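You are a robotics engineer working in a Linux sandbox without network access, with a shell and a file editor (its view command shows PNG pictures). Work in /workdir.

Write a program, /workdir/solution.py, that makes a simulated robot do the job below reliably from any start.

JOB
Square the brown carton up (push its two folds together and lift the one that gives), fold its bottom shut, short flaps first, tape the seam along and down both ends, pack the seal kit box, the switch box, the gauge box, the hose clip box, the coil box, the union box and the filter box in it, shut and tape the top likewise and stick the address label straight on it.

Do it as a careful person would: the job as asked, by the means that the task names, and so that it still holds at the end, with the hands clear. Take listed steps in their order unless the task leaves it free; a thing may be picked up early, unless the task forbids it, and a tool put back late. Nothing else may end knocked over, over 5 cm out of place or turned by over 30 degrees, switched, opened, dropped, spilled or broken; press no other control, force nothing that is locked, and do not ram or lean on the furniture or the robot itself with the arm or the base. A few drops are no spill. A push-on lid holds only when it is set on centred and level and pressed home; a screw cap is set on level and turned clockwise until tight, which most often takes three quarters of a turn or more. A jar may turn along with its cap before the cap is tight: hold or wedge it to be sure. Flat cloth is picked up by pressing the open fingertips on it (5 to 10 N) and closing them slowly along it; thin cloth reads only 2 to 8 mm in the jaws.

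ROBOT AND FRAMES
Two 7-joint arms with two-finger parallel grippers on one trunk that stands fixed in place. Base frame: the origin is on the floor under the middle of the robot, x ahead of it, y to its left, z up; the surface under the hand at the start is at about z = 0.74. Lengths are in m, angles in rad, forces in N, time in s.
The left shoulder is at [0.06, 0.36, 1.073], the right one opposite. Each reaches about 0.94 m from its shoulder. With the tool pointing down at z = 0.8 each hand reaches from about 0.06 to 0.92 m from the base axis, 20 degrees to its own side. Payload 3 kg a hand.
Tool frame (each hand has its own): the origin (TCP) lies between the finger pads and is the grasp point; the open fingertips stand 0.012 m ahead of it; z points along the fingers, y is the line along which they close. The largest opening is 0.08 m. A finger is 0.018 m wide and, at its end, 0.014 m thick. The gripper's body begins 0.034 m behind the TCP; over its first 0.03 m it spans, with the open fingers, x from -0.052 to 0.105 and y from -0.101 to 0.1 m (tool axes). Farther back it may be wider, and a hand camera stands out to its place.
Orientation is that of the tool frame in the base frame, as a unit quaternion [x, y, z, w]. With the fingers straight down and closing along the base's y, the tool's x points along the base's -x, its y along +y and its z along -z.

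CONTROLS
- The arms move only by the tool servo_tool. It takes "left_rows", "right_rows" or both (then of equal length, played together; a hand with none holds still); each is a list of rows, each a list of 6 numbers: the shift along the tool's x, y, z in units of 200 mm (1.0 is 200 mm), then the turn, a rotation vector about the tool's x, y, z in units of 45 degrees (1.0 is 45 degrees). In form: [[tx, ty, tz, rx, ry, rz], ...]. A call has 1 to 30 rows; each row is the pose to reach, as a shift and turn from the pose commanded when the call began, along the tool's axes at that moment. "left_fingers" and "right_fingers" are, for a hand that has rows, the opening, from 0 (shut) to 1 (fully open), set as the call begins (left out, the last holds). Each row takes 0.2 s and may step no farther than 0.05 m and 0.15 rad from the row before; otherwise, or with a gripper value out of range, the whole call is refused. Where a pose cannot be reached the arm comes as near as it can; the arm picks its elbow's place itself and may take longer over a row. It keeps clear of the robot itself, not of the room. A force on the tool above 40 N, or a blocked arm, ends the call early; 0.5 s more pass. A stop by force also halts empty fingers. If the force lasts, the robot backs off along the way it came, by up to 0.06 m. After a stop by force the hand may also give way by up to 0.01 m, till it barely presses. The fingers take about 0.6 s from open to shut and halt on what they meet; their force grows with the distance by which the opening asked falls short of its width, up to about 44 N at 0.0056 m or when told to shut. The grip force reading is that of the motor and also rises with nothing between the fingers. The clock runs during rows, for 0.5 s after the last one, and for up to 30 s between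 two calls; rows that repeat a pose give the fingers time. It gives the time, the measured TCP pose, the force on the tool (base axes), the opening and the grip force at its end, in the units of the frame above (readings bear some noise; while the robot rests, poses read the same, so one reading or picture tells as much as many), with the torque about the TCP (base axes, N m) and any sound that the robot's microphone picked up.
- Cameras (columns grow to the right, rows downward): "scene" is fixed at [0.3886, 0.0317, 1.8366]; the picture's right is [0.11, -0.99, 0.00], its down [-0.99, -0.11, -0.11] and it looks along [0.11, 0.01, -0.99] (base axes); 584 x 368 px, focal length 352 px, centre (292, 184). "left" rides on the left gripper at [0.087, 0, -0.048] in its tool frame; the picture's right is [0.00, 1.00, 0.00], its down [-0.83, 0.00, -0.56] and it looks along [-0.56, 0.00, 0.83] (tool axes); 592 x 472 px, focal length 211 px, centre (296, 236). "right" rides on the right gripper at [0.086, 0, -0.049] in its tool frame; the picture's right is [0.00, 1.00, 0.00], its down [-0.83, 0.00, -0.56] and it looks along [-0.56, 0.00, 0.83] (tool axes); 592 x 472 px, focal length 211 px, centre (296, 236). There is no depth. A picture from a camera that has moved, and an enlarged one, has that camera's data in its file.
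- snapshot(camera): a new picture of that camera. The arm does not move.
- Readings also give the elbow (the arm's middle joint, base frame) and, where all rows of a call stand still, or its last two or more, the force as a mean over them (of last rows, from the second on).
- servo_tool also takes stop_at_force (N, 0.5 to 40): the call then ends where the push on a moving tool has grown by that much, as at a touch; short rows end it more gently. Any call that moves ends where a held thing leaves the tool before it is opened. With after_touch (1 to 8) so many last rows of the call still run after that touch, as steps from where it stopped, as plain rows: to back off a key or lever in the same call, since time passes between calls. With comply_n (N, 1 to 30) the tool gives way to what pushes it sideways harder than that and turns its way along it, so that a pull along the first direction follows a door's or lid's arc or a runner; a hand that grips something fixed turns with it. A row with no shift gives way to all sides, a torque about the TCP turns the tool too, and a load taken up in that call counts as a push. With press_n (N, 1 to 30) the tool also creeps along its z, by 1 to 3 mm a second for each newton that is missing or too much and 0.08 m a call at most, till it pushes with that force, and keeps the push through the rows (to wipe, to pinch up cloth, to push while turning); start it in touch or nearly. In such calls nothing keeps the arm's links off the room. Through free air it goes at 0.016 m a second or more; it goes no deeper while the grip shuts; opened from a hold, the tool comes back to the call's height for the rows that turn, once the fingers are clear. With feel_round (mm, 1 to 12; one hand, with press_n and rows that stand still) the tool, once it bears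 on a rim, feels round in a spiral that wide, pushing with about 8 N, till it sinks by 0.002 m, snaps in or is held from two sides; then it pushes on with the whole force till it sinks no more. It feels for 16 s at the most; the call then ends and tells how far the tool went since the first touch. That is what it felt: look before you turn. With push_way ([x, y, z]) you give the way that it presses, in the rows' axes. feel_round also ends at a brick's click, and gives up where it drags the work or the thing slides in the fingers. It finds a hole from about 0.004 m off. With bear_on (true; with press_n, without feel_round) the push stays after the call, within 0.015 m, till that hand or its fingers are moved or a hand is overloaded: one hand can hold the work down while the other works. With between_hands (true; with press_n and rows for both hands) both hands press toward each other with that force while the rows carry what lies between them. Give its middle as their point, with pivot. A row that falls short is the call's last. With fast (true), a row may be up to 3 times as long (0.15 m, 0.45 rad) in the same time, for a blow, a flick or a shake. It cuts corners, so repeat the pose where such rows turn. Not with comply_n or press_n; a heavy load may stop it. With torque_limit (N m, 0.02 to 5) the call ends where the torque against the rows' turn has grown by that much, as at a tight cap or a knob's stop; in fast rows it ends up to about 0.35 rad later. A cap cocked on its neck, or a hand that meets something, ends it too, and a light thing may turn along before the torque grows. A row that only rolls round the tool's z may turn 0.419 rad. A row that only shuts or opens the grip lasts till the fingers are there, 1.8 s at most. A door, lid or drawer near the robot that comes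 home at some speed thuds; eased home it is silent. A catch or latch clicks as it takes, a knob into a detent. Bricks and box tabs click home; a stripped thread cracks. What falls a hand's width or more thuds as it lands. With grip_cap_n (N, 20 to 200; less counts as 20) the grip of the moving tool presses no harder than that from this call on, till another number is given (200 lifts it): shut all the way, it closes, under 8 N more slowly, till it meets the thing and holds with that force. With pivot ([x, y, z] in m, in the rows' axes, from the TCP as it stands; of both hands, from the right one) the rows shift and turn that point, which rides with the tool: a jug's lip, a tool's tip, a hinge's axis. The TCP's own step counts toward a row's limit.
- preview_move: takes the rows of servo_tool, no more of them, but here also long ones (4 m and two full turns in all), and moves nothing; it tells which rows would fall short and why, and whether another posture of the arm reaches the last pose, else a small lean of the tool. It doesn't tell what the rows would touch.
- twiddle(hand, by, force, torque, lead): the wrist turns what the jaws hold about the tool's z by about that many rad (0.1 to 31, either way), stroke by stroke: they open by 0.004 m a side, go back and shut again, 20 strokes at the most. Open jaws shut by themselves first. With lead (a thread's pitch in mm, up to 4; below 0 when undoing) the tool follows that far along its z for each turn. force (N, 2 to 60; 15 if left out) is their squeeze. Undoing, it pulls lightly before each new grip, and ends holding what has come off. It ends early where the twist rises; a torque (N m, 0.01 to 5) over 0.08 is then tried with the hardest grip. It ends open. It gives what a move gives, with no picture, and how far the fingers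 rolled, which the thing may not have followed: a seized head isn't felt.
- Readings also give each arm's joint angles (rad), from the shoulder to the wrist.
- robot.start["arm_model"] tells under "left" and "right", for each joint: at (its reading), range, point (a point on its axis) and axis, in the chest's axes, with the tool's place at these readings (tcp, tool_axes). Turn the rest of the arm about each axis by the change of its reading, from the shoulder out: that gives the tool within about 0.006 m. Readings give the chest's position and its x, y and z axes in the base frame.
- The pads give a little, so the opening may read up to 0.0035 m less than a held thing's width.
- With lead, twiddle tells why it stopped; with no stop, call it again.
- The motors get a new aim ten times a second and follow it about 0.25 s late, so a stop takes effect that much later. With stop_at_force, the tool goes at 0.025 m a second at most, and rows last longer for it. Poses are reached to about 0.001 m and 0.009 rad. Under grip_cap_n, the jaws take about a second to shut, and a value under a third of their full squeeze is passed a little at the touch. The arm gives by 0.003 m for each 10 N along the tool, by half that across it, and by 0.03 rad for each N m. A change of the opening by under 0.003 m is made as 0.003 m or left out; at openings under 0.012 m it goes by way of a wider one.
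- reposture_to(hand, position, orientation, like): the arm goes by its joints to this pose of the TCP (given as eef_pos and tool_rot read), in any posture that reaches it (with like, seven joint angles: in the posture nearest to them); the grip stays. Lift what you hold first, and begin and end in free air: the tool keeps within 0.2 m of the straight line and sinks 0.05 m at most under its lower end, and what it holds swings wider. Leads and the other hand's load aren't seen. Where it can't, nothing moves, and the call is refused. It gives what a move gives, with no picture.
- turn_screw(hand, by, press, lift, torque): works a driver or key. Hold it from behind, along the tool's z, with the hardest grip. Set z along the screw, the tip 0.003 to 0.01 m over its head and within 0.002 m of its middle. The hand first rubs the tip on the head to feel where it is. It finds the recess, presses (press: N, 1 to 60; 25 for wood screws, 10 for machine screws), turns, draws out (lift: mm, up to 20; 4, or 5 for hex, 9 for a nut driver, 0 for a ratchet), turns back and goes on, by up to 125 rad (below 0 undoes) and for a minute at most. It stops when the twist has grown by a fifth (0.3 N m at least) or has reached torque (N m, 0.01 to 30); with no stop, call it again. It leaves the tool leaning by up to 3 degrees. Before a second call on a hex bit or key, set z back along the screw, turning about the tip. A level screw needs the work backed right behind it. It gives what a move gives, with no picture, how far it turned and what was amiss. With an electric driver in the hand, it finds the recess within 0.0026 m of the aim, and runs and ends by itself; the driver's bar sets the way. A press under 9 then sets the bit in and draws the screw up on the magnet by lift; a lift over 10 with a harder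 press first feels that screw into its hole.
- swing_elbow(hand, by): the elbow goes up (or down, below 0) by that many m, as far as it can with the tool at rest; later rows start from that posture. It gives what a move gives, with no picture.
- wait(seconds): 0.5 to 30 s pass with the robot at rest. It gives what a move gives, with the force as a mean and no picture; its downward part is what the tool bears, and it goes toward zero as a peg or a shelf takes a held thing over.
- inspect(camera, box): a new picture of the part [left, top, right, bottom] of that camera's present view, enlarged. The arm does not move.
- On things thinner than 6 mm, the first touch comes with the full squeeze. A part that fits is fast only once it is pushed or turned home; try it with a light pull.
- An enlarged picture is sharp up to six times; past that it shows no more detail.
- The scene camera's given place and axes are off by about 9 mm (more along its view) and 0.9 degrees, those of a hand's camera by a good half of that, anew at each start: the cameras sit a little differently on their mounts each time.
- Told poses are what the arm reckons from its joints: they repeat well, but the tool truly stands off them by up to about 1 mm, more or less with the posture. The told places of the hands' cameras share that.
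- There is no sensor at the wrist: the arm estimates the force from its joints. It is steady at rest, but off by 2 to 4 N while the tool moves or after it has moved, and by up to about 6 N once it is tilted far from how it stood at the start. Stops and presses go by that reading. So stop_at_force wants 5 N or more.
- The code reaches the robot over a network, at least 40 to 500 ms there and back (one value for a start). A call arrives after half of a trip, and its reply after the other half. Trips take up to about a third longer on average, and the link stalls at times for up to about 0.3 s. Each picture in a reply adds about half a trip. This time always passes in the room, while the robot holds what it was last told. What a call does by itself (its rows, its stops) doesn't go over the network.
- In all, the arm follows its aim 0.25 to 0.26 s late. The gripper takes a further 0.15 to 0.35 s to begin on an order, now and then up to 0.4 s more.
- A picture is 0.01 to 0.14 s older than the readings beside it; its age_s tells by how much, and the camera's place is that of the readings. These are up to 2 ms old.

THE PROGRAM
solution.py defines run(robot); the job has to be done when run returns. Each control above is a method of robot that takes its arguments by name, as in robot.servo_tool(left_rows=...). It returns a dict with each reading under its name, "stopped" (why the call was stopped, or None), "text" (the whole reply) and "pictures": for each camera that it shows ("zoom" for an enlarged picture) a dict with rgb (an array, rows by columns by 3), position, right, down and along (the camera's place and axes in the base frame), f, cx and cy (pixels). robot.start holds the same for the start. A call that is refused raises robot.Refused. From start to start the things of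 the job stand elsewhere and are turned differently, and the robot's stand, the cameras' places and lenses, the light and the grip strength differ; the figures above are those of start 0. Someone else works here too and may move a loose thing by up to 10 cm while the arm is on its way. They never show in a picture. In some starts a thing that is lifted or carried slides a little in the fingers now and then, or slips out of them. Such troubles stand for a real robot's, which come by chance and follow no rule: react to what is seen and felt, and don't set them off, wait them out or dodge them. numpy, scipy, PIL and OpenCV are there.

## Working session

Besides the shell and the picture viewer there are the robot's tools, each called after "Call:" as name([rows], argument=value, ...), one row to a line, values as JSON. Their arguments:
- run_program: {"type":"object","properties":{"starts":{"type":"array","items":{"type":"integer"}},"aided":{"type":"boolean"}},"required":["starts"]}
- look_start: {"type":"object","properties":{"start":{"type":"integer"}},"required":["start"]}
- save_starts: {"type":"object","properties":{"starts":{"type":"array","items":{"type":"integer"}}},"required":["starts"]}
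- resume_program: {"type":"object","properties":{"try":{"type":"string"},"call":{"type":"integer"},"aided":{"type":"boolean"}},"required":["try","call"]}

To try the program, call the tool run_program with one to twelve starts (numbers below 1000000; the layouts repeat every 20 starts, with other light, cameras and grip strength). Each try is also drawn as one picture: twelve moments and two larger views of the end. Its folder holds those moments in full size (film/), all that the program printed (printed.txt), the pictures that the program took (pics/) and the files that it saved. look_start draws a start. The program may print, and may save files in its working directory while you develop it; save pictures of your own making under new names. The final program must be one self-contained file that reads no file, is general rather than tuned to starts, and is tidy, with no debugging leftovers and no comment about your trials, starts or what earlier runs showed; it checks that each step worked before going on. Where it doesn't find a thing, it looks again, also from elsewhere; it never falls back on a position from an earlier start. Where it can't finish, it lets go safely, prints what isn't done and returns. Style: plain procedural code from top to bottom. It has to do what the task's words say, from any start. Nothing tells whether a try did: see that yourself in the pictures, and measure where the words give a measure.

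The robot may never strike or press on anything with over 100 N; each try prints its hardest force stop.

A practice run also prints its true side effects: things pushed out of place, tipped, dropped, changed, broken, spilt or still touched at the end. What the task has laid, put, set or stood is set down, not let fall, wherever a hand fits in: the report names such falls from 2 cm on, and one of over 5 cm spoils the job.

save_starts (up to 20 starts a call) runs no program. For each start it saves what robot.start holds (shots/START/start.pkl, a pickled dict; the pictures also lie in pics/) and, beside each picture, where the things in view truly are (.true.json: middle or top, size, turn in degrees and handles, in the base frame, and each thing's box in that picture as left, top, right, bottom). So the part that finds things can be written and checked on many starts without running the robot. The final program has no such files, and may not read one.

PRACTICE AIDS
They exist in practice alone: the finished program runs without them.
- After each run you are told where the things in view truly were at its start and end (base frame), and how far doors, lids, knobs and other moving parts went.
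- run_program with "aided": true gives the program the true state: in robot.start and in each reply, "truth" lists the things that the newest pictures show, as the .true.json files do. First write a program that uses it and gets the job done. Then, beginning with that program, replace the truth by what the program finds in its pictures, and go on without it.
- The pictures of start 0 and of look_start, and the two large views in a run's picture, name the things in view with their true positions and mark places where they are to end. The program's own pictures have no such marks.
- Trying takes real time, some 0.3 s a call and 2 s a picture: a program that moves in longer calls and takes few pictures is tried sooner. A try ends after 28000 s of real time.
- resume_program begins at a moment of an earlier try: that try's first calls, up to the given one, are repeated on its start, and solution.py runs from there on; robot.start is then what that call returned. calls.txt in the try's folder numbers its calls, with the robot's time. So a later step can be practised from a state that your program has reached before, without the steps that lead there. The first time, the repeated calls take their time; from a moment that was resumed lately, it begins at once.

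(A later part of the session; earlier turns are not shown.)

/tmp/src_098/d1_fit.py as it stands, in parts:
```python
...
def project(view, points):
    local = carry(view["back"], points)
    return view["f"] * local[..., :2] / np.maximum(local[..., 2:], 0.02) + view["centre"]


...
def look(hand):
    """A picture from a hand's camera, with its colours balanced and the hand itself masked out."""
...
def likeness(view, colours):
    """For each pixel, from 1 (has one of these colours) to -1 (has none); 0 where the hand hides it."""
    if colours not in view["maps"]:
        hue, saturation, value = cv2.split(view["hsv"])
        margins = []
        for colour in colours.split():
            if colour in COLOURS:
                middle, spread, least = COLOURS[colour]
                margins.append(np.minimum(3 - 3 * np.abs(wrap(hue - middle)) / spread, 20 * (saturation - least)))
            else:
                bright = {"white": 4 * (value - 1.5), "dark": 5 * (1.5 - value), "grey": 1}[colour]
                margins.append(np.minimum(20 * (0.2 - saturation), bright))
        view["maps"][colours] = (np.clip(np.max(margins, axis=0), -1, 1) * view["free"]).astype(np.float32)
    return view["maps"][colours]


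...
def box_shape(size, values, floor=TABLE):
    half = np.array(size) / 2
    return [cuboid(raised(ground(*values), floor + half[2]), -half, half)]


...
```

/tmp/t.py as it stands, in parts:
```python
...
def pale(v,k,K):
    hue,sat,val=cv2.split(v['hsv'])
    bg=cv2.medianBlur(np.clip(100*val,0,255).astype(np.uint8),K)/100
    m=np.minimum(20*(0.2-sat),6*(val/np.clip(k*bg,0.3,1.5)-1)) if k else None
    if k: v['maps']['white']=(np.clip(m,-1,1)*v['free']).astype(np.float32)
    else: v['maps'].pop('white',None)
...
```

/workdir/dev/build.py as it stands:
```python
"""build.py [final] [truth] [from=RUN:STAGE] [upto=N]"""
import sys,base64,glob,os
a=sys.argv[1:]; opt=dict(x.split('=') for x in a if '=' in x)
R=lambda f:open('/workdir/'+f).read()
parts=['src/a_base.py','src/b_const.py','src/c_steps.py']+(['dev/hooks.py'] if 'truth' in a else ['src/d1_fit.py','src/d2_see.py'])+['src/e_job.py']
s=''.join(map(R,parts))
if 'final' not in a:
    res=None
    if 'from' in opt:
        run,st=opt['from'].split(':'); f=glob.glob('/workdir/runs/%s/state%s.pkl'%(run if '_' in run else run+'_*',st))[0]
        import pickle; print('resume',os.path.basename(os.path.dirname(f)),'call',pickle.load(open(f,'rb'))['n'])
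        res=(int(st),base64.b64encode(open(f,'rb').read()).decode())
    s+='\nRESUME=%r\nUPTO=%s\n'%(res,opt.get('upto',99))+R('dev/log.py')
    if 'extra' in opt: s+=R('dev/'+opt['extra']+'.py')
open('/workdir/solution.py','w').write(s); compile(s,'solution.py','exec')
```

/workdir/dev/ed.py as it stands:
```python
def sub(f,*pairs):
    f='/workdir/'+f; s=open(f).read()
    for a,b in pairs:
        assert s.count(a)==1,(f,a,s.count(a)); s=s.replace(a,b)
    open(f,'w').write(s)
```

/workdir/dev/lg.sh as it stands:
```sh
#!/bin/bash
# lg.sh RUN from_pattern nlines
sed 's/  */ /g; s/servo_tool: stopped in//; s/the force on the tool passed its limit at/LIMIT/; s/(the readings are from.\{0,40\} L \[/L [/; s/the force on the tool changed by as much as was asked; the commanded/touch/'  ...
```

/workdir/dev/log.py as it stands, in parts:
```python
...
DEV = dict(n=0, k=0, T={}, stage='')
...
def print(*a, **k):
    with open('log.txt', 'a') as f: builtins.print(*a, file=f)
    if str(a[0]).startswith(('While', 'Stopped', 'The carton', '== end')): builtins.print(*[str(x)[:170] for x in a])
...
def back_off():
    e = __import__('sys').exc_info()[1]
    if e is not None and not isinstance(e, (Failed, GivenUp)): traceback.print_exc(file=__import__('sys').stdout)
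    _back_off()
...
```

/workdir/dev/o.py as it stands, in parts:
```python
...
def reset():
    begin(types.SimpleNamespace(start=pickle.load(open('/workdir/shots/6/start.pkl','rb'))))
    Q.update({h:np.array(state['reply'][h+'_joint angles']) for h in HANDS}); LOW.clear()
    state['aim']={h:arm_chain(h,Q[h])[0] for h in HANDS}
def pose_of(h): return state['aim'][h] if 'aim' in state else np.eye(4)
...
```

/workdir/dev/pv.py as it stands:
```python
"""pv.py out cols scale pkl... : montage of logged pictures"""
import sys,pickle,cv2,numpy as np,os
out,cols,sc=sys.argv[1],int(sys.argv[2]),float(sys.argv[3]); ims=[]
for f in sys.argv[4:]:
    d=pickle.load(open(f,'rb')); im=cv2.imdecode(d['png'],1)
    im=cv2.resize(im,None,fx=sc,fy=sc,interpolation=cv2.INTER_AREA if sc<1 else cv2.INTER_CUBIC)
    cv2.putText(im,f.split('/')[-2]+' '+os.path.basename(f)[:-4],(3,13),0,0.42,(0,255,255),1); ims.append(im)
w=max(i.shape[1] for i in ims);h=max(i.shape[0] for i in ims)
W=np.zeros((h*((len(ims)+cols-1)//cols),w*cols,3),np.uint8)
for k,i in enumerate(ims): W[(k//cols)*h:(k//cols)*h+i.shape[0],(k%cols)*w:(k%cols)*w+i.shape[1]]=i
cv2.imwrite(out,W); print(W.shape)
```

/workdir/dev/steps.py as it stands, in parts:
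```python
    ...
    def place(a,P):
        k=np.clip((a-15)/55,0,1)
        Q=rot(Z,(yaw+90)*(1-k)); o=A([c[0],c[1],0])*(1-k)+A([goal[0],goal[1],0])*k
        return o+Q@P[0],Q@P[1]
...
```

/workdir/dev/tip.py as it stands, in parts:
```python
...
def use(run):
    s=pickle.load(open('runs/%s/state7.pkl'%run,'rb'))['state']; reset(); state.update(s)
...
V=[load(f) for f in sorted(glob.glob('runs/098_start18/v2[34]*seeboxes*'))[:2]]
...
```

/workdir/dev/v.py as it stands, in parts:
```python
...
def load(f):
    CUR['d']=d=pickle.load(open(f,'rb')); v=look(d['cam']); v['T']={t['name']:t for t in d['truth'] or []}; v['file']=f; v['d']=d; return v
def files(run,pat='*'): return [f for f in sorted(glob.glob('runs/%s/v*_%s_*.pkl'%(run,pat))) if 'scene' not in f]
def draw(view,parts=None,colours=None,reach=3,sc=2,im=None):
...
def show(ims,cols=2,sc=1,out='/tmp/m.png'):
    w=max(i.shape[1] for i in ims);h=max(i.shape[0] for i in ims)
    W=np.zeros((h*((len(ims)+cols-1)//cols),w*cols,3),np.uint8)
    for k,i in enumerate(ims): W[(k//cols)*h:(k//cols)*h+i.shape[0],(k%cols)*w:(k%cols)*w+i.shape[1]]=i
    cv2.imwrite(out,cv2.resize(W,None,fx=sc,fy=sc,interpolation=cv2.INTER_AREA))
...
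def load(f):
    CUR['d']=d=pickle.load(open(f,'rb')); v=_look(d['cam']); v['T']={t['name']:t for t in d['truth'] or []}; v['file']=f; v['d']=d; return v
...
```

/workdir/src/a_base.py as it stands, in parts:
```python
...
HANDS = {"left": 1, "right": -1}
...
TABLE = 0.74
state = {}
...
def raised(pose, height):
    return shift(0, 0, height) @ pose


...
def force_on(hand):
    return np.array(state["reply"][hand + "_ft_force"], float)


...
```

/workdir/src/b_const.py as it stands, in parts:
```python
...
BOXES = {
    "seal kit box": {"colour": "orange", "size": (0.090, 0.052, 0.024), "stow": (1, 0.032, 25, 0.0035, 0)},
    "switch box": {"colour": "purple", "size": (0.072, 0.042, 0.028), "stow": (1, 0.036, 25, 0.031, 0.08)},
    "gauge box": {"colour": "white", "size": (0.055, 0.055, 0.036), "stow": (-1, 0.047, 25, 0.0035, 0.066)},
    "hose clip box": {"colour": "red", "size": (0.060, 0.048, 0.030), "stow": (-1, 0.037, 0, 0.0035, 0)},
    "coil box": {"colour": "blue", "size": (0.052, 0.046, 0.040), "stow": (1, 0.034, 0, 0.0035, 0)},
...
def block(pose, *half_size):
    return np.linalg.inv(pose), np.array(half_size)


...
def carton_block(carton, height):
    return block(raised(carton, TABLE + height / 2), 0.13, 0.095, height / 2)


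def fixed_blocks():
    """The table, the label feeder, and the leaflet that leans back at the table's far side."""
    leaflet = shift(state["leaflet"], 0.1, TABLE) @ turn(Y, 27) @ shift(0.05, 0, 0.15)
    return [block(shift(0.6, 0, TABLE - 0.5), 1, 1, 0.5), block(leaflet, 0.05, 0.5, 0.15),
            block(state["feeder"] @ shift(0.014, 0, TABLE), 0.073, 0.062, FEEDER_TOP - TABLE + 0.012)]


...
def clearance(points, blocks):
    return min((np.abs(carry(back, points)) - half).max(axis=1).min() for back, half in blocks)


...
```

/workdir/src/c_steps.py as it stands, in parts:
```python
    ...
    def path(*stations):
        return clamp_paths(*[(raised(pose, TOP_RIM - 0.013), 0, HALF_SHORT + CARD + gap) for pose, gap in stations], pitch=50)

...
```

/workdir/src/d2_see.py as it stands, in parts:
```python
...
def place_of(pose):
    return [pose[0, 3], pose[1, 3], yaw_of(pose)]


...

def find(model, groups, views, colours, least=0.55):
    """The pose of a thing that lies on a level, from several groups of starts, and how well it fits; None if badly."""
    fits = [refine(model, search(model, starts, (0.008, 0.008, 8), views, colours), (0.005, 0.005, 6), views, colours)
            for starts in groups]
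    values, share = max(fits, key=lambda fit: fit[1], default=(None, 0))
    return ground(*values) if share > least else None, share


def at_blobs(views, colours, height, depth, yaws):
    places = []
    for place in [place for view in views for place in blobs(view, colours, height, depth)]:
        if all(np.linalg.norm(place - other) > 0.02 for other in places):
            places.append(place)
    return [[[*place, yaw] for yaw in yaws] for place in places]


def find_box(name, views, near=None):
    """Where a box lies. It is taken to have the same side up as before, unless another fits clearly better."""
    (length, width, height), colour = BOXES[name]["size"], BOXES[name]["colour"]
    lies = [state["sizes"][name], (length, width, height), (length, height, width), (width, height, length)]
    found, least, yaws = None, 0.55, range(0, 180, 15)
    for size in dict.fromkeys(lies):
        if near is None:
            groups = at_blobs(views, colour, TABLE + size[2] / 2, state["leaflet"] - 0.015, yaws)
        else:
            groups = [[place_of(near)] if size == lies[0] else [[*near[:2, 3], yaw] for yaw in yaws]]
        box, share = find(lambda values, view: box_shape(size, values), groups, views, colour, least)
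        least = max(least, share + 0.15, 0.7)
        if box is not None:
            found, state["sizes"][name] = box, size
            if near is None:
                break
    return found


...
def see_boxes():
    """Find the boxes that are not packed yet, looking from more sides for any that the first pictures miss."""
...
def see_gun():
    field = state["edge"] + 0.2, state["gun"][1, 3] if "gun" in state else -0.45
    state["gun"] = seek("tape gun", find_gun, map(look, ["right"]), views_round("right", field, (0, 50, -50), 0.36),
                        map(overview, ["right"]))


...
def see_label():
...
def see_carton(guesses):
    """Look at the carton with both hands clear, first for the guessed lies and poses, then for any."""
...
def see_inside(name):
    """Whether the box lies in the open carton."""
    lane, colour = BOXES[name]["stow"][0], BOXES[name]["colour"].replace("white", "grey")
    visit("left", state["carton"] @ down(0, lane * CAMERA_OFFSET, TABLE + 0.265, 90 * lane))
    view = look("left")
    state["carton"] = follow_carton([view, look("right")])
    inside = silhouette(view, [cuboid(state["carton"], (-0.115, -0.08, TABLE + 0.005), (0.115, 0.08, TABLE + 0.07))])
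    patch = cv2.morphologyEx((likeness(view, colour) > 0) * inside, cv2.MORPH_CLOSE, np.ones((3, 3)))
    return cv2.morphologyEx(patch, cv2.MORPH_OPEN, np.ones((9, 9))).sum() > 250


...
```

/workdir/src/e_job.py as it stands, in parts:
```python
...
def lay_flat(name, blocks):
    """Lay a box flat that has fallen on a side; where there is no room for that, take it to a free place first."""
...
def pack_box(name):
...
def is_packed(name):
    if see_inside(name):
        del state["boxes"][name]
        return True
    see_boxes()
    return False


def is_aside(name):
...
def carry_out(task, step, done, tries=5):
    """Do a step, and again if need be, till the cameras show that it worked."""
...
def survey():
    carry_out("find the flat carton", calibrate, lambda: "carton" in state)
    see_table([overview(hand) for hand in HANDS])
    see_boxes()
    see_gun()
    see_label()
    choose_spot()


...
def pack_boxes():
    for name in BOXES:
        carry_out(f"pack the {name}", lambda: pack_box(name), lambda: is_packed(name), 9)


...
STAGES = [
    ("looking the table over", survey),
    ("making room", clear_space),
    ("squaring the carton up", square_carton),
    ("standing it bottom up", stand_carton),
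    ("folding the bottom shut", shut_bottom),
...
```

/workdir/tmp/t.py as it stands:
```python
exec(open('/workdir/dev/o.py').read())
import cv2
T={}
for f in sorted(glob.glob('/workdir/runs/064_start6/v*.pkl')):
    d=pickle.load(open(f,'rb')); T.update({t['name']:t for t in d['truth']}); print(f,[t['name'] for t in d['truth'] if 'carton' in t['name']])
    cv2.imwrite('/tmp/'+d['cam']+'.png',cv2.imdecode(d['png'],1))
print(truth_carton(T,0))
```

```bash
cd /workdir && python3 - <<'EOF'
s=open('/tmp/t.py').read().split("res=collections")[0]; exec(s)
name='gauge box'; ims=[]
for run in sorted(os.path.basename(d) for d in glob.glob('runs/0[89][0-9]_start*')):
    if not os.path.exists('runs/%s/state7.pkl'%run): continue
    use(run)
    for f in files(run,'seeboxes')[:2]:
        v=load(f)
        if name not in v['T']: continue
        c=np.array(v['T'][name]['centre']); pale(v,1.2,151); size=(0.055,0.055,0.036)
        groups=at_blobs([v],'white',TABLE+0.018,state['leaflet']-0.015,range(0,180,15))
        b,s=find(lambda x,w:box_shape(size,x),groups,[v],'white',-1)
        print(f[5:22],len(groups),'%.2f'%s,'%.0f'%(1000*np.linalg.norm(b[:2,3]-c[:2])),end=' | ')
        im=draw(v,box_shape(size,place_of(b)),'white',sc=3); u=(3*project(v,c)).astype(int); im=cv2.copyMakeBorder(im,100,100,100,100,0); ims.append(im[u[1]:u[1]+200,u[0]:u[0]+200])
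show(ims,6,1)
EOF
```

```text
098_start12/v021_ 5 0.80 1 | 098_start12/v023_ 5 0.61 22 | 098_start13/v023_ 7 1.00 1 | 098_start13/v025_ 8 0.68 1 | 098_start14/v023_ 7 0.24 612 | 098_start14/v025_ 8 0.56 7 | 098_start18/v023_ 5 0.54 479 | 098_start18/v025_ 8 0.66 2 | 098_start19/v023_ 8 0.74 1 | 098_start19/v025_ 8 0.53 1 | 098_start9/v023_s 8 1.00 1 | 098_start9/v025_s 8 1.00 0 | 
```

View /tmp/m.png

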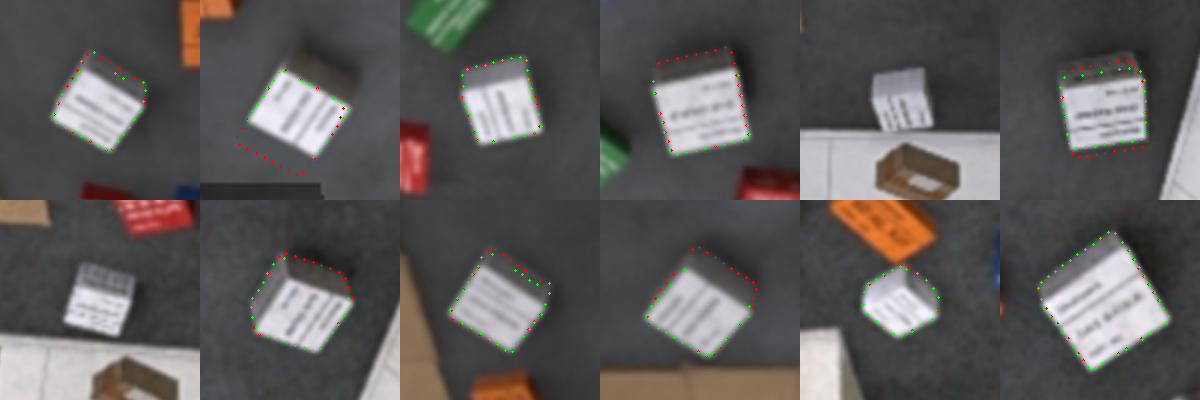

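```bash
cd /workdir && cat > /tmp/t2.py <<'EOF'
exec(open('/tmp/t.py').read().split("res=collections")[0])
res=collections.defaultdict(list); seen=set()
for run in sorted((os.path.basename(d) for d in glob.glob('runs/0[789][0-9]_start*')),reverse=True):
    if not os.path.exists('runs/%s/state1.pkl'%run) or run[4:] in seen: continue
    F=[f for f in files(run) if 'left' in f and 'calib' not in f][:2]
    s=pickle.load(open('runs/%s/state1.pkl'%run,'rb'))['state']; reset(); state.update(s)
    if 'leaflet' not in s or len(F)<2: continue
    seen.add(run[4:]); V=[load(f) for f in F]; T={**V[0]['T'],**V[1]['T']}
    for name in BOXES:
        if name not in T: continue
        c=np.array(T[name]['centre']); size=BOXES[name]['size']; col=BOXES[name]['colour']
        for k in ((0,1.2) if col=='white' else (0,)):
          if col=='white':
            for v in V: pale(v,k,151)
          groups=at_blobs(V,col,TABLE+size[2]/2,state['leaflet']-0.015,range(0,180,15))
          for top in ((0,1,2) if col=='white' else (0,)):
            models=[lambda x,w:box_shape(size,x),lambda x,w:box_shape((*size[:2],0.0002),x,TABLE+size[2])]
            R=[find(m,[g],V,col,-1) for g in groups for m in (models if top==2 else [models[top]])]
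            e=[(s,np.linalg.norm(b[:2,3]-c[:2])) for b,s in R]
            true=max([x for x in e if x[1]<0.03],default=(0,0)); res[name,k,top].append((true[0],1000*true[1],max([x[0] for x in e if x[1]>=0.03],default=0)))
for key,r in sorted(res.items()):
    r=np.array(r); print(key,len(r),'share',np.round(np.sort(r[:,0])[:6],2),'err',np.round(np.sort(r[:,1])[-3:],1),'false',np.round(np.sort(r[:,2])[-3:],2))
EOF
python3 /tmp/t2.py
```

```text
('coil box', 0, 0) 20 share [0.73 0.77 0.78 0.78 0.84 0.87] err [2.5 2.5 2.8] false [0.6  0.64 0.7 ]
('filter box', 0, 0) 20 share [0.8  0.85 0.87 0.9  0.95 0.96] err [1.7 1.7 2.6] false [0. 0. 0.]
('gauge box', 0, 0) 20 share [0.   0.   0.61 0.66 0.67 0.69] err [1.5 1.6 2.3] false [0.58 0.64 0.65]
('gauge box', 0, 1) 20 share [0.   0.   0.33 0.57 0.62 0.63] err [ 2.1  2.3 20.3] false [0.48 0.5  0.52]
('gauge box', 0, 2) 20 share [0.   0.   0.69 0.72 0.75 0.75] err [1.7 1.8 2.1] false [0.58 0.64 0.65]
('gauge box', 1.2, 0) 20 share [0.   0.   0.59 0.68 0.69 0.7 ] err [1.5 1.6 2.3] false [0.58 0.64 0.67]
('gauge box', 1.2, 1) 20 share [0.   0.   0.33 0.57 0.61 0.62] err [ 2.2  2.2 20.2] false [0.48 0.5  0.52]
('gauge box', 1.2, 2) 20 share [0.   0.   0.69 0.72 0.72 0.75] err [1.6 1.6 1.7] false [0.58 0.64 0.67]
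('hose clip box', 0, 0) 20 share [0.73 0.85 0.88 0.9  0.9  0.91] err [3.1 3.1 4.4] false [0. 0. 0.]
('seal kit box', 0, 0) 20 share [0.66 0.69 0.71 0.8  0.82 0.87] err [2.5 2.5 2.9] false [0.03 0.05 0.14]
('switch box', 0, 0) 20 share [0.55 0.65 0.66 0.69 0.73 0.74] err [2.9 3.6 3.9] false [0. 0. 0.]
('union box', 0, 0) 20 share [0.73 0.77 0.78 0.84 0.85 0.86] err [3.4 3.4 3.5] false [0. 0. 0.]
```

```bash
cd /workdir && python3 - <<'EOF'
s=open('/tmp/t2.py').read().split("for key,r in")[0]
s=s.replace("true=max(","bad=[(round(s,2),np.round(b[:2,3],2).tolist()) for b,s in R if s>0.5 and np.linalg.norm(b[:2,3]-c[:2])>0.03]\n            true=max(")
s=s.replace("; res[name,k,top]","\n            if (top==2 and k or col!='white') and (bad or true[0]<0.6): print(run,[f[-24:-9] for f in F],name,c,'%.2f'%true[0],bad,round(state['leaflet'],3),len(groups))\n            res[name,k,top]")
exec(s)
EOF
```

```text
098_start19 ['rt19/v021_stage', '9/v023_seeboxes'] gauge box [0.538 0.081 0.758] 0.76 [(np.float64(0.58), [0.84, -0.49])] 0.82 10
098_start18 ['rt18/v021_stage', '8/v023_seeboxes'] gauge box [0.734 0.081 0.758] 0.00 [] 0.816 9
098_start18 ['rt18/v021_stage', '8/v023_seeboxes'] coil box [0.606 0.24  0.76 ] 0.94 [(np.float64(0.6), [0.6, -0.56])] 0.816 2
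098_start14 ['rt14/v021_stage', '4/v023_seeboxes'] gauge box [0.778 0.225 0.758] 0.00 [] 0.848 9
098_start13 ['rt13/v021_stage', '3/v023_seeboxes'] switch box [0.413 0.379 0.754] 0.55 [] 0.724 1
098_start13 ['rt13/v021_stage', '3/v023_seeboxes'] coil box [0.523 0.345 0.76 ] 0.96 [(np.float64(0.64), [0.54, -0.51])] 0.724 2
093_start16 ['rt16/v021_stage', 'rt16/v024_stage'] gauge box [0.64  0.248 0.758] 0.83 [(np.float64(0.67), [0.82, -0.08])] 0.812 10
093_start15 ['rt15/v021_stage', 'rt15/v024_stage'] gauge box [0.53  0.206 0.758] 0.79 [(np.float64(0.52), [0.8, -0.44])] 0.824 15
082_start3 ['art3/v019_stage', 'art3/v022_stage'] gauge box [0.643 0.316 0.758] 1.00 [(np.float64(0.52), [0.8, -0.23])] 0.776 14
076_start6 ['art6/v021_stage', 'art6/v024_stage'] gauge box [0.777 0.327 0.758] 1.00 [(np.float64(0.64), [0.85, -0.15])] 0.824 15
076_start6 ['art6/v021_stage', 'art6/v024_stage'] coil box [0.767 0.029 0.76 ] 0.94 [(np.float64(0.7), [0.54, -0.51])] 0.824 3
```

```bash
cd /workdir && cat > /tmp/e.py <<'EOF'
exec(open('dev/ed.py').read())
sub('src/d1_fit.py',
('''            else:
                bright = {"white": 4 * (value - 1.5), "dark": 5 * (1.5 - value), "grey": 1}[colour]
''','''            elif colour == "pale":
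                around = cv2.medianBlur(np.clip(100 * value, 25, 125).astype(np.uint8), 151) / 100
                margins.append(np.minimum(20 * (0.2 - saturation), 5 * value / around - 6))
            else:
                bright = {"white": 4 * (value - 1.5), "dark": 5 * (1.5 - value), "grey": 1}[colour]
'''))
sub('src/b_const.py',('"colour": "white"','"colour": "pale"'))
sub('src/d2_see.py',('.replace("white", "grey")','.replace("pale", "grey")'),
('''def find(model, groups, views, colours, least=0.55):''','''def find(model, groups, views, colours, least=0.55, possible=bool):'''),
('''    values, share = max(fits, key=lambda fit: fit[1], default=(None, 0))''',
 '''    values, share = max((fit for fit in fits if possible(list(fit[0]))), key=lambda fit: fit[1], default=(None, 0))'''),
('''    """Where a box lies. It is taken to have the same side up as before, unless another fits clearly better."""
''','''    """Where a box lies. It is taken to have the same side up as before, unless another fits clearly better."""
    def free(place):
        handle = block(raised(state["gun"], TABLE), 0.08, 0.02, 0.05)
        return clearance([[*place[:2], TABLE + 0.02]], fixed_blocks() + [handle]) > 0.005

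'''),
('state["leaflet"] - 0.015, yaws)','state["leaflet"] - 0.03, yaws)'),
('groups, views, colour, least)','groups, views, colour, least, free)'))
sub('src/e_job.py',('''    see_boxes()
    see_gun()
    see_label()
''','''    see_gun()
    see_label()
    see_boxes()
'''))
EOF
python3 /tmp/e.py; cat > /tmp/t3.py <<'EOF'
exec(open('/workdir/dev/tip.py').read().split("use('098_start18')")[0])
seen=set()
for run in sorted((os.path.basename(d) for d in glob.glob('runs/0[789][0-9]_start*')),reverse=True):
    if not os.path.exists('runs/%s/state1.pkl'%run) or run[4:] in seen: continue
    F=[f for f in files(run) if 'left' in f and 'calib' not in f][:3]
    s=pickle.load(open('runs/%s/state1.pkl'%run,'rb'))['state']; reset(); state.update(s)
    if 'leaflet' not in s or len(F)<2: continue
    F=F[1:] if run[:3]=='098' else F[:2]
    seen.add(run[4:]); V=[load(f) for f in F]; T={**V[0]['T'],**V[1]['T']}
    for name in BOXES:
      for W,tag in ((V,'both'),(V[:1],'first'),(V[1:],'second')):
        state['sizes'][name]=BOXES[name]['size']; b=find_box(name,W)
        e=None if b is None else np.linalg.norm(b[:2,3]-T[name]['centre'][:2])
        if (e is None and tag=='both') or (e or 0)>0.012 or state['sizes'][name]!=BOXES[name]['size']: print(run,name,tag,e,state['sizes'][name])
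print(len(seen))
EOF
python3 /tmp/t3.py; python3 dev/tip.py
```

```text
098_start12 gauge box second 0.022109937906336447 (0.055, 0.055, 0.036)
089_start4 union box first 0.008469396810227339 (0.058, 0.026, 0.04)
089_start11 gauge box second 0.023068701645204807 (0.055, 0.055, 0.036)
20
[np.float64(0.6665020647383401), np.float64(-0.0006828250263394334), np.float64(43.72638423432477)] (0.055, 0.055, 0.036)
[np.float64(0.6602030202559925), np.float64(0.00501633171085342), np.float64(38.21172322742789)] (0.055, 0.036, 0.055) [0.66, 0.007, 0.767] 0.04319453239440918
[np.float64(0.6578026923150289), np.float64(0.005309944635433083), np.float64(38.60793129113534)] (0.055, 0.036, 0.055)
runs/098_start18/v244_confirmbox_left.pkl gauge box True (0.055, 0.036, 0.055) [0.66, 0.007, 0.767]
runs/098_start18/v257_confirmbox_left.pkl gauge box True (0.055, 0.036, 0.055) [0.66, 0.007, 0.767]
runs/098_start18/v270_confirmbox_left.pkl gauge box True (0.055, 0.036, 0.055) [0.66, 0.007, 0.767]
runs/098_start18/v283_confirmbox_left.pkl gauge box True (0.055, 0.036, 0.055) [0.66, 0.007, 0.767]
81
```

```bash
cd /workdir && python3 - <<'EOF'
exec(open('dev/ed.py').read())
sub('src/d2_see.py',('possible=bool','possible=lambda values: True'),('possible(list(fit[0]))','possible(fit[0])'))
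EOF
python3 dev/build.py from=098_start18:7 extra=x1
```

```text
resume 098_start18 call 188
```

Call:
resume_program(try="098_start18", call=188, aided=true)

```text
start 18: the program ran to its end; ended at 1188 s after 319 calls; force stops 0; side effects: none; picture: runs/102_start18/film.png
truly, at the start (base frame, m): brown carton middle [0.5, -0.057, 0.742], turned -96.0 degrees; seal kit box middle [0.43, 0.362, 0.752], turned -52.0 degrees; brown carton inside top [0.456, -0.052, 0.828], turned -96.0 degrees; switch box middle [0.697, 0.271, 0.754], turned 161.0 degrees; gauge box middle [0.734, 0.081, 0.758], turned -113.0 degrees; hose clip box middle [0.61, 0.151, 0.755], turned 104.0 degrees; coil box middle [0.606, 0.24, 0.76], turned -15.0 degrees; union box middle [0.518, 0.128, 0.753], turned 47.0 degrees; filter box middle [0.395, 0.247, 0.759], turned -141.0 degrees; address label middle [0.781, -0.317, 0.815], turned -102.0 degrees; brown carton back top flap middle [0.576, -0.236, 0.752], turned to 0.0 degrees (shut 90.0, open 0.0); brown carton front top flap middle [0.594, -0.067, 0.742], turned to 0.0 degrees (shut 90.0, open 0.0); brown carton left top flap middle [0.594, -0.031, 0.749], turned to 0.0 degrees (shut 90.0, open 0.0); brown carton back wall middle [0.483, -0.226, 0.752], turned to 178.0 degrees (shut 90.0, open 0.0); brown carton right top flap middle [0.569, -0.27, 0.745], turned to -0.0 degrees (shut 90.0, open 0.0); brown carton left wall middle [0.504, -0.022, 0.749], turned to 2.0 degrees (shut 90.0, open 0.0)
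truly, at the end (base frame, m): brown carton middle [0.534, -0.167, 0.792], turned 165.0 degrees; address label middle [0.569, -0.042, 0.845], turned -105.0 degrees; brown carton right top flap middle [0.479, -0.063, 0.839], turned to 89.8 degrees (shut 90.0, open 0.0); brown carton front top flap middle [0.545, -0.125, 0.843], turned to 90.0 degrees (shut 90.0, open 0.0); brown carton back top flap middle [0.566, -0.04, 0.843], turned to 90.0 degrees (shut 90.0, open 0.0); brown carton right wall middle [0.438, -0.052, 0.792], turned to 89.3 degrees (shut 90.0, open 0.0)
truly, parts that move: brown carton back top flap turns from 90 (shut) to 0 (open) degrees: 0 at the start, 0 to 90.3 on the way, 90 at the end; brown carton front top flap turns from 90 (shut) to 0 (open) degrees: 0 at the start, -0.4 to 90.3 on the way, 90 at the end; brown carton left top flap turns from 90 (shut) to 0 (open) degrees: 0 at the start, 0 to 107.6 on the way, 89.8 at the end; brown carton back wall turns from 90 (shut) to 0 (open) degrees: 178 at the start, 90.7 to 178 on the way, 90.7 at the end; brown carton right top flap turns from 90 (shut) to 0 (open) degrees: -0 at the start, -0 to 107.3 on the way, 89.8 at the end; brown carton left wall turns from 90 (shut) to 0 (open) degrees: 2 at the start, 2 to 89.3 on the way, 89.3 at the end; brown carton right wall turns from 90 (shut) to 0 (open) degrees: 89.3 at the start, 89.3 to 89.3 on the way, 89.3 at the end; brown carton front bottom flap turns from 90 (shut) to 0 (open) degrees: 90.1 at the start, 90 to 90.1 on the way, 90 at the end
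While trying to pack the hose clip box: stopped in row 7 (left hand): the held thing left the tool; the commanded pose is now the measured one.
While trying to pack the hose clip box: stopped in row 4 (left hand): the held thing left the tool; the commanded pose is now the measured one.
The carton is packed, taped and labelled.
== end: call 507 t=1186
```

```bash
cd /workdir && cat > dev/x3.py <<'EOF'

def _x3():
    DEV['n']=238
    state['aim']={h:pose_of(h) for h in HANDS}
    for n in ('seal kit box','switch box'): del state['boxes'][n]
    see_carton({'upright':state['carton']}); see_boxes()
    name='gauge box'
    carry_out(f"pack the {name}", lambda: pack_box(name), lambda: is_packed(name), 9)
    raise SystemExit
STAGES[7]=('x',_x3)
_sg=set_grip
def set_grip(h,w):
    import sys
    if sys._getframe(1).f_code.co_name=='lay_flat':
        DEV['tag']='x'; look('left'); look('right'); print('F',force_on('left'),state['reply']['left_joint angles']); _sg(h,w); look('left'); print(DEV['T']['gauge box']['centre'])
    else: _sg(h,w)
EOF
sed -n 231,239p runs/098_start18/calls.txt | tr '\n' ';'; python3 dev/build.py from=098_start18:7 extra=x3
```

```text
231 563.6 s servo_tool;232 565.6 s servo_tool;233 568.2 s servo_tool;234 570.9 s reposture_to;235 574.0 s reposture_to;236 574.3 s snapshot;237 574.7 s snapshot;238 578.5 s reposture_to;239 578.8 s snapshot;resume 098_start18 call 188
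```

Call:
resume_program(try="098_start18", call=238, aided=true)

```text
start 18: the program ran to its end; ended at 674 s after 46 calls; force stops 0; side effects: pk gauge was dropped, not set down; gauge box was let fall 19 cm into its place; picture: runs/103_start18/film.png
truly, at the start (base frame, m): brown carton middle [0.5, -0.057, 0.742], turned -96.0 degrees; seal kit box middle [0.43, 0.362, 0.752], turned -52.0 degrees; brown carton inside top [0.456, -0.052, 0.828], turned -96.0 degrees; switch box middle [0.697, 0.271, 0.754], turned 161.0 degrees; gauge box middle [0.734, 0.081, 0.758], turned -113.0 degrees; hose clip box middle [0.61, 0.151, 0.755], turned 104.0 degrees; coil box middle [0.606, 0.24, 0.76], turned -15.0 degrees; union box middle [0.518, 0.128, 0.753], turned 47.0 degrees; filter box middle [0.395, 0.247, 0.759], turned -141.0 degrees; address label middle [0.781, -0.317, 0.815], turned -102.0 degrees; brown carton back top flap middle [0.576, -0.236, 0.752], turned to 0.0 degrees (shut 90.0, open 0.0); brown carton front top flap middle [0.594, -0.067, 0.742], turned to 0.0 degrees (shut 90.0, open 0.0); brown carton left top flap middle [0.594, -0.031, 0.749], turned to 0.0 degrees (shut 90.0, open 0.0); brown carton back wall middle [0.483, -0.226, 0.752], turned to 178.0 degrees (shut 90.0, open 0.0); brown carton right top flap middle [0.569, -0.27, 0.745], turned to -0.0 degrees (shut 90.0, open 0.0); brown carton left wall middle [0.504, -0.022, 0.749], turned to 2.0 degrees (shut 90.0, open 0.0)
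truly, at the end (base frame, m): brown carton middle [0.518, -0.102, 0.792], turned -26.0 degrees; seal kit box middle [0.417, -0.118, 0.759], turned 63.0 degrees; switch box middle [0.415, -0.11, 0.785], turned -118.0 degrees; gauge box middle [0.61, 0.139, 0.788], turned -173.0 degrees; hose clip box middle [0.61, 0.151, 0.755], turned 104.0 degrees; coil box middle [0.606, 0.24, 0.76], turned -15.0 degrees; union box middle [0.518, 0.128, 0.753], turned 47.0 degrees; filter box middle [0.395, 0.247, 0.759], turned -141.0 degrees; address label middle [0.781, -0.317, 0.815], turned -102.0 degrees; brown carton back top flap middle [0.443, -0.258, 0.887], turned to 0.3 degrees (shut 90.0, open 0.0); brown carton left top flap middle [0.371, -0.126, 0.883], turned to 0.0 degrees (shut 90.0, open 0.0); brown carton front top flap middle [0.518, -0.101, 0.886], turned to 0.1 degrees (shut 90.0, open 0.0); brown carton right top flap middle [0.589, -0.233, 0.883], turned to 0.0 degrees (shut 90.0, open 0.0); brown carton back wall middle [0.442, -0.258, 0.793], turned to 90.7 degrees (shut 90.0, open 0.0); brown carton left wall middle [0.371, -0.126, 0.793], turned to 89.3 degrees (shut 90.0, open 0.0); blue tape gun middle [0.531, -0.503, 0.769], turned 5.0 degrees
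truly, parts that move: brown carton back top flap turns from 90 (shut) to 0 (open) degrees: 0 at the start, 0 to 0.9 on the way, 0.3 at the end; brown carton front top flap turns from 90 (shut) to 0 (open) degrees: 0 at the start, 0 to 0.1 on the way, 0.1 at the end; brown carton left top flap turns from 90 (shut) to 0 (open) degrees: 0 at the start, 0 to 0 on the way, 0 at the end; brown carton back wall turns from 90 (shut) to 0 (open) degrees: 178 at the start, 90.7 to 178 on the way, 90.7 at the end; brown carton right top flap turns from 90 (shut) to 0 (open) degrees: -0 at the start, -0 to -0 on the way, 0 at the end; brown carton left wall turns from 90 (shut) to 0 (open) degrees: 2 at the start, 2 to 89.3 on the way, 89.3 at the end; brown carton front bottom flap turns from 90 (shut) to 0 (open) degrees: 90.1 at the start, 90.1 to 90.1 on the way, 90.1 at the end; brown carton left bottom flap turns from 90 (shut) to 0 (open) degrees: 89.9 at the start, 89.9 to 89.9 on the way, 89.9 at the end
While trying to pack the gauge box: the hose clip box is no longer where it was seen.
Stopped: the hose clip box is nowhere to be seen. Not done: x, folding the top shut, taping the top, sticking the label on.
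== end: call 284 t=674
```

```bash
cd /workdir && dev/lg.sh 103_start18 'carton' 20 200; ls runs/103_start18/*.pkl | sed 's/.*\///' | tr '\n' ' '; python3 dev/pv.py /tmp/a.png 4 0.7 $(ls runs/103_start18/v*left.pkl | tail -n +2 | head -8)
```

```text
 carton upright [ 0.479 -0.181 -26.466] rack 90.6 [ 0. 1. -0. 1.] share 0.91 err [-38.7 -79. ] -0.5
 not inside gauge box
Stopped: the hose clip box is nowhere to be seen. Not done: x, folding the top shut, taping the top, sticking the label on.
== end: call 284 t=674
v240_seecarton_left.pkl v241_seecarton_right.pkl v243_seeboxes_left.pkl v245_seeboxes_left.pkl v247_seeboxes_left.pkl v249_seeboxes_left.pkl v251_seeboxes_left.pkl v253_seeboxes_left.pkl v256_confirmbox_left.pkl v261_seeinside_left.pkl v262_seeinside_right.pkl v264_seeboxes_left.pkl v266_seeboxes_left.pkl v268_seeboxes_left.pkl v270_seeboxes_left.pkl v272_seeboxes_left.pkl v274_seeboxes_left.pkl v276_seeboxes_right.pkl v278_seeboxes_right.pkl v280_seeboxes_right.pkl v282_seeboxes_right.pkl (660, 1656, 3)
```

View /tmp/a.png

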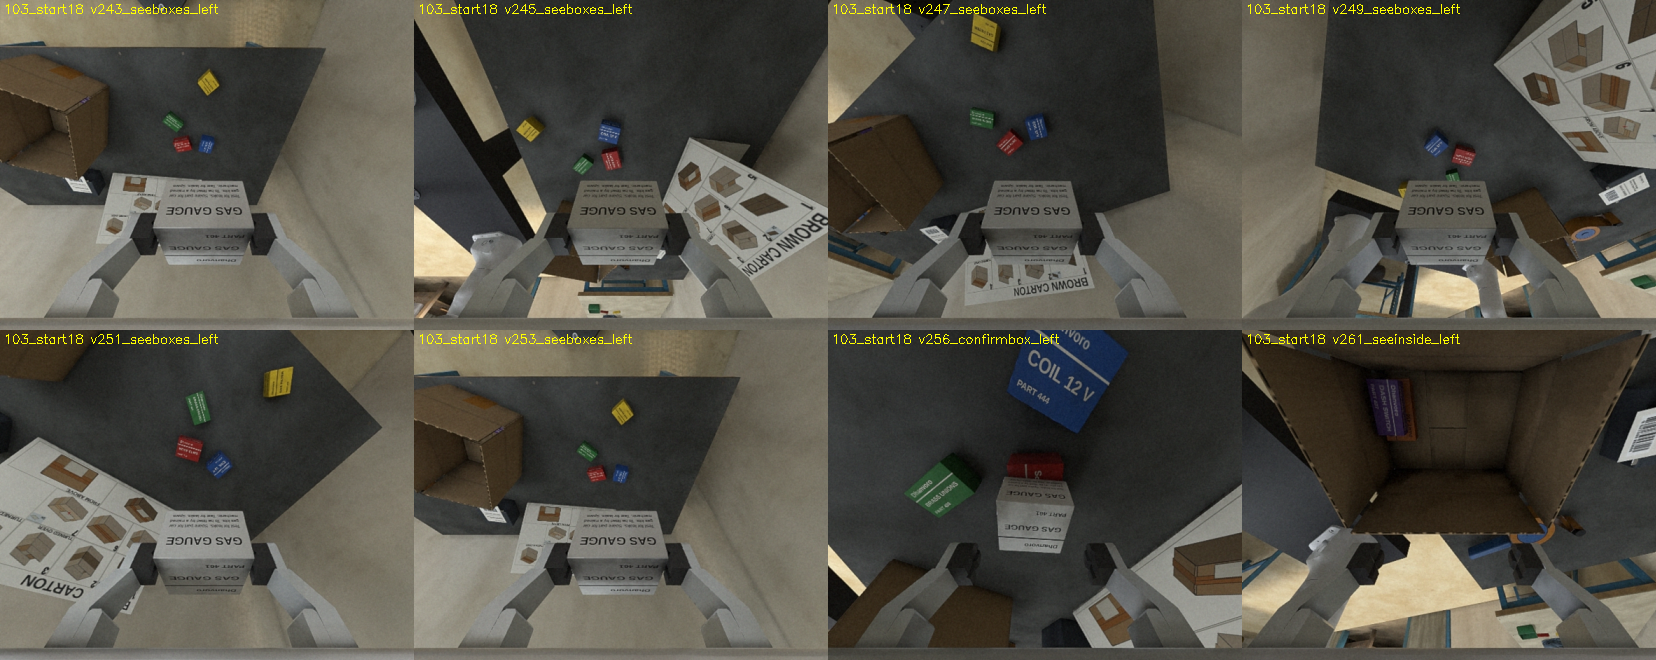

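```bash
cd /workdir && cat > dev/x3.py <<'EOF'

def _x3():
    global tipping_path
    real=tipping_path
    tipping_path=lambda n,y,l,t: real(n,y,{-15:-22,0:-15,45:52}[l],t*74/60)
    DEV['staging']=True
    for name in ('gauge box','coil box','switch box'):
        for _ in range(3):
            try: lay_flat(name, fixed_blocks() + [carton_block(state["carton"], 0.19)])
            except Failed as e: print('staging',e); back_off()
            see_boxes(); print(name,DEV['T'][name]['centre'],state['sizes'][name])
            if DEV['T'][name]['centre'][2]>TABLE+BOXES[name]['size'][2]/2+0.002: break
    tipping_path=real; DEV['staging']=False
    pack_boxes(); raise SystemExit
STAGES[7]=('x',_x3)
_sg=set_grip
def set_grip(h,w):
    import sys
    if sys._getframe(1).f_code.co_name=='lay_flat' and not DEV['staging']:
        DEV['tag']='x'; look('left'); print('F',force_on('left'),state['reply']['left_joint angles']); _sg(h,w); look('left')
    else: _sg(h,w)
_ma=move_aside
def move_aside(n,b): print('move aside',n); _ma(n,b)
EOF
python3 dev/build.py from=098_start18:7 extra=x3
```

```text
resume 098_start18 call 188
```

Call:
resume_program(try="098_start18", call=188, aided=true)

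```text
start 18: the program ran to its end; ended at 975 s after 241 calls; force stops 0; side effects: none; picture: runs/104_start18/film.png
truly, at the start (base frame, m): brown carton middle [0.5, -0.057, 0.742], turned -96.0 degrees; seal kit box middle [0.43, 0.362, 0.752], turned -52.0 degrees; brown carton inside top [0.456, -0.052, 0.828], turned -96.0 degrees; switch box middle [0.697, 0.271, 0.754], turned 161.0 degrees; gauge box middle [0.734, 0.081, 0.758], turned -113.0 degrees; hose clip box middle [0.61, 0.151, 0.755], turned 104.0 degrees; coil box middle [0.606, 0.24, 0.76], turned -15.0 degrees; union box middle [0.518, 0.128, 0.753], turned 47.0 degrees; filter box middle [0.395, 0.247, 0.759], turned -141.0 degrees; address label middle [0.781, -0.317, 0.815], turned -102.0 degrees; brown carton back top flap middle [0.576, -0.236, 0.752], turned to 0.0 degrees (shut 90.0, open 0.0); brown carton front top flap middle [0.594, -0.067, 0.742], turned to 0.0 degrees (shut 90.0, open 0.0); brown carton left top flap middle [0.594, -0.031, 0.749], turned to 0.0 degrees (shut 90.0, open 0.0); brown carton back wall middle [0.483, -0.226, 0.752], turned to 178.0 degrees (shut 90.0, open 0.0); brown carton right top flap middle [0.569, -0.27, 0.745], turned to -0.0 degrees (shut 90.0, open 0.0); brown carton left wall middle [0.504, -0.022, 0.749], turned to 2.0 degrees (shut 90.0, open 0.0)
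truly, at the end (base frame, m): brown carton middle [0.518, -0.103, 0.792], turned -26.0 degrees; seal kit box middle [0.414, -0.118, 0.759], turned 64.0 degrees; switch box middle [0.411, -0.11, 0.785], turned -117.0 degrees; gauge box middle [0.383, -0.191, 0.766], turned 166.0 degrees; hose clip box middle [0.462, -0.215, 0.759], turned 63.0 degrees; coil box middle [0.493, -0.153, 0.764], turned 63.0 degrees; union box middle [0.496, -0.151, 0.797], turned 64.0 degrees; filter box middle [0.462, -0.214, 0.793], turned 63.0 degrees; address label middle [0.781, -0.317, 0.815], turned -102.0 degrees; brown carton back top flap middle [0.442, -0.259, 0.887], turned to -0.6 degrees (shut 90.0, open 0.0); brown carton front top flap middle [0.518, -0.103, 0.886], turned to 0.1 degrees (shut 90.0, open 0.0); brown carton left top flap middle [0.371, -0.127, 0.882], turned to 0.0 degrees (shut 90.0, open 0.0); brown carton right top flap middle [0.589, -0.235, 0.883], turned to 0.0 degrees (shut 90.0, open 0.0); brown carton back wall middle [0.442, -0.259, 0.793], turned to 90.7 degrees (shut 90.0, open 0.0); brown carton left wall middle [0.371, -0.127, 0.793], turned to 89.3 degrees (shut 90.0, open 0.0); brown carton right wall middle [0.589, -0.235, 0.793], turned to 89.3 degrees (shut 90.0, open 0.0)
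truly, parts that move: brown carton back top flap turns from 90 (shut) to 0 (open) degrees: 0 at the start, -0.6 to 0.9 on the way, -0.6 at the end; brown carton front top flap turns from 90 (shut) to 0 (open) degrees: 0 at the start, 0 to 0.1 on the way, 0.1 at the end; brown carton left top flap turns from 90 (shut) to 0 (open) degrees: 0 at the start, 0 to 0 on the way, 0 at the end; brown carton back wall turns from 90 (shut) to 0 (open) degrees: 178 at the start, 90.7 to 178 on the way, 90.7 at the end; brown carton right top flap turns from 90 (shut) to 0 (open) degrees: -0 at the start, -0 to -0 on the way, 0 at the end; brown carton left wall turns from 90 (shut) to 0 (open) degrees: 2 at the start, 2 to 89.3 on the way, 89.3 at the end; brown carton right wall turns from 90 (shut) to 0 (open) degrees: 89.3 at the start, 89.3 to 89.3 on the way, 89.3 at the end; brown carton front bottom flap turns from 90 (shut) to 0 (open) degrees: 90.1 at the start, 90.1 to 90.1 on the way, 90.1 at the end
While trying to pack the coil box: the coil box has another side up than it seemed.
== end: call 429 t=974
```

```bash
cd /workdir && cut -c1-170 runs/104_start18/log.txt | sed 's/  */ /g'; python3 dev/pv.py /tmp/a.png 6 0.45 $(ls runs/104_start18/v*_x_left.pkl | head -6)
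```

```text
move aside gauge box
 gauge box [ 0.733 0.079 157.571] err [-0.7 -2.1] 0.6
gauge box [0.502, 0.27, 0.758] (0.055, 0.055, 0.036)
move aside gauge box
 gauge box [ 0.502 0.268 67.63 ] err [-0.4 -1.8] 0.6
gauge box [0.501, 0.269, 0.758] (0.055, 0.055, 0.036)
move aside gauge box
 gauge box [ 0.5 0.268 67.464] err [-0.6 -1.2] 0.5
gauge box [0.502, 0.27, 0.758] (0.055, 0.055, 0.036)
move aside coil box
 coil box [ 0.606 0.239 165.206] err [ 0.4 -1.2] 0.2
coil box [0.591, 0.344, 0.76] (0.052, 0.046, 0.04)
 coil box [ 0.591 0.342 165.289] err [-0.1 -1.6] 0.3
coil box [0.581, 0.302, 0.763] (0.052, 0.046, 0.04)
 switch box [ 0.697 0.269 161.424] err [-0.3 -2.3] 0.4
switch box [0.685, 0.233, 0.761] (0.072, 0.028, 0.042)
 seal kit box [ 0.43 0.36 128.018] err [-0.4 -1.7] 0.0
 switch box [ 0.684 0.233 161.055] err [-1. -0.3] 0.1
F [-0.3 1.9 -1.8] [-0.394, 0.862, 0.534, 1.758, -0.234, 0.7, -1.731]
 not inside switch box
 switch box [ 0.695 0.26 157.125] err [-0.1 -2.4] 0.1
 gauge box [ 0.501 0.268 67.029] err [-0.7 -1.6] 0.0
 hose clip box [ 0.61 0.149 103.635] err [-0.2 -1.7] -0.4
While trying to pack the coil box: the coil box has another side up than it seemed.
 not inside coil box
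 coil box [ 0.58 0.3 165.442] err [-0.5 -2.4] -0.6
F [-0.8 1.9 -1.4] [0.899, 0.597, -0.595, 2.295, 0.159, 0.377, 1.552]
 not inside coil box
 coil box [ 0.57 0.26 164.347] err [ -3.3 -10.6] -1.7
 union box [ 0.518 0.127 47.367] err [ 0.1 -1.1] 0.4
 filter box [ 0.395 0.245 39.281] err [-0.4 -1.5] 0.3
== end: call 429 t=974
(212, 1596, 3)
```

```bash
cd /workdir && cat > /tmp/t.py <<'EOF'
exec(open('/workdir/dev/tip.py').read().split("use('098_start18')")[0])
use('098_start18'); ims=[]
F=files('104_start18','confirmbox')[-4:-2]
for f in F:
    v=load(f); T=v['T']['coil box']; print(f,T['centre'],T['yaw'],T['size'] if 'size' in T else '')
    for size in ((0.052,0.046,0.04),(0.052,0.04,0.046)):
      for st in ([0.57,0.26,164],[*T['centre'][:2],165]):
        b,s=find(lambda x,w:box_shape(size,x),[[st]],[v],'blue',0); print(size,np.array(place_of(b)),round(s,2))
    ims.append(draw(v,box_shape((0.052,0.046,0.04),[0.57,0.26,164.3]),'blue',sc=1))
ims+=[draw(load(f),sc=1) for f in files('104_start18','x')[-1:]]
show(ims,3,0.9)
EOF
python3 /tmp/t.py
```

```text
runs/104_start18/v372_confirmbox_left.pkl [0.581, 0.302, 0.763] -14.0 [0.052, 0.046, 0.04]
(0.052, 0.046, 0.04) [  0.5802   0.2983 165.4452] 0.7
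(0.052, 0.046, 0.04) [  0.5803   0.2982 165.5404] 0.7
(0.052, 0.04, 0.046) [  0.5805   0.2996 165.6387] 0.78
(0.052, 0.04, 0.046) [  0.5805   0.2996 165.6403] 0.77Traceback (most recent call last):
  File "/tmp/t.py", line 5, in <module>
    v=load(f); T=v['T']['coil box']; print(f,T['centre'],T['yaw'],T['size'] if 'size' in T else '')
                 ~~~~~~^^^^^^^^^^^^
KeyError: 'coil box'
```

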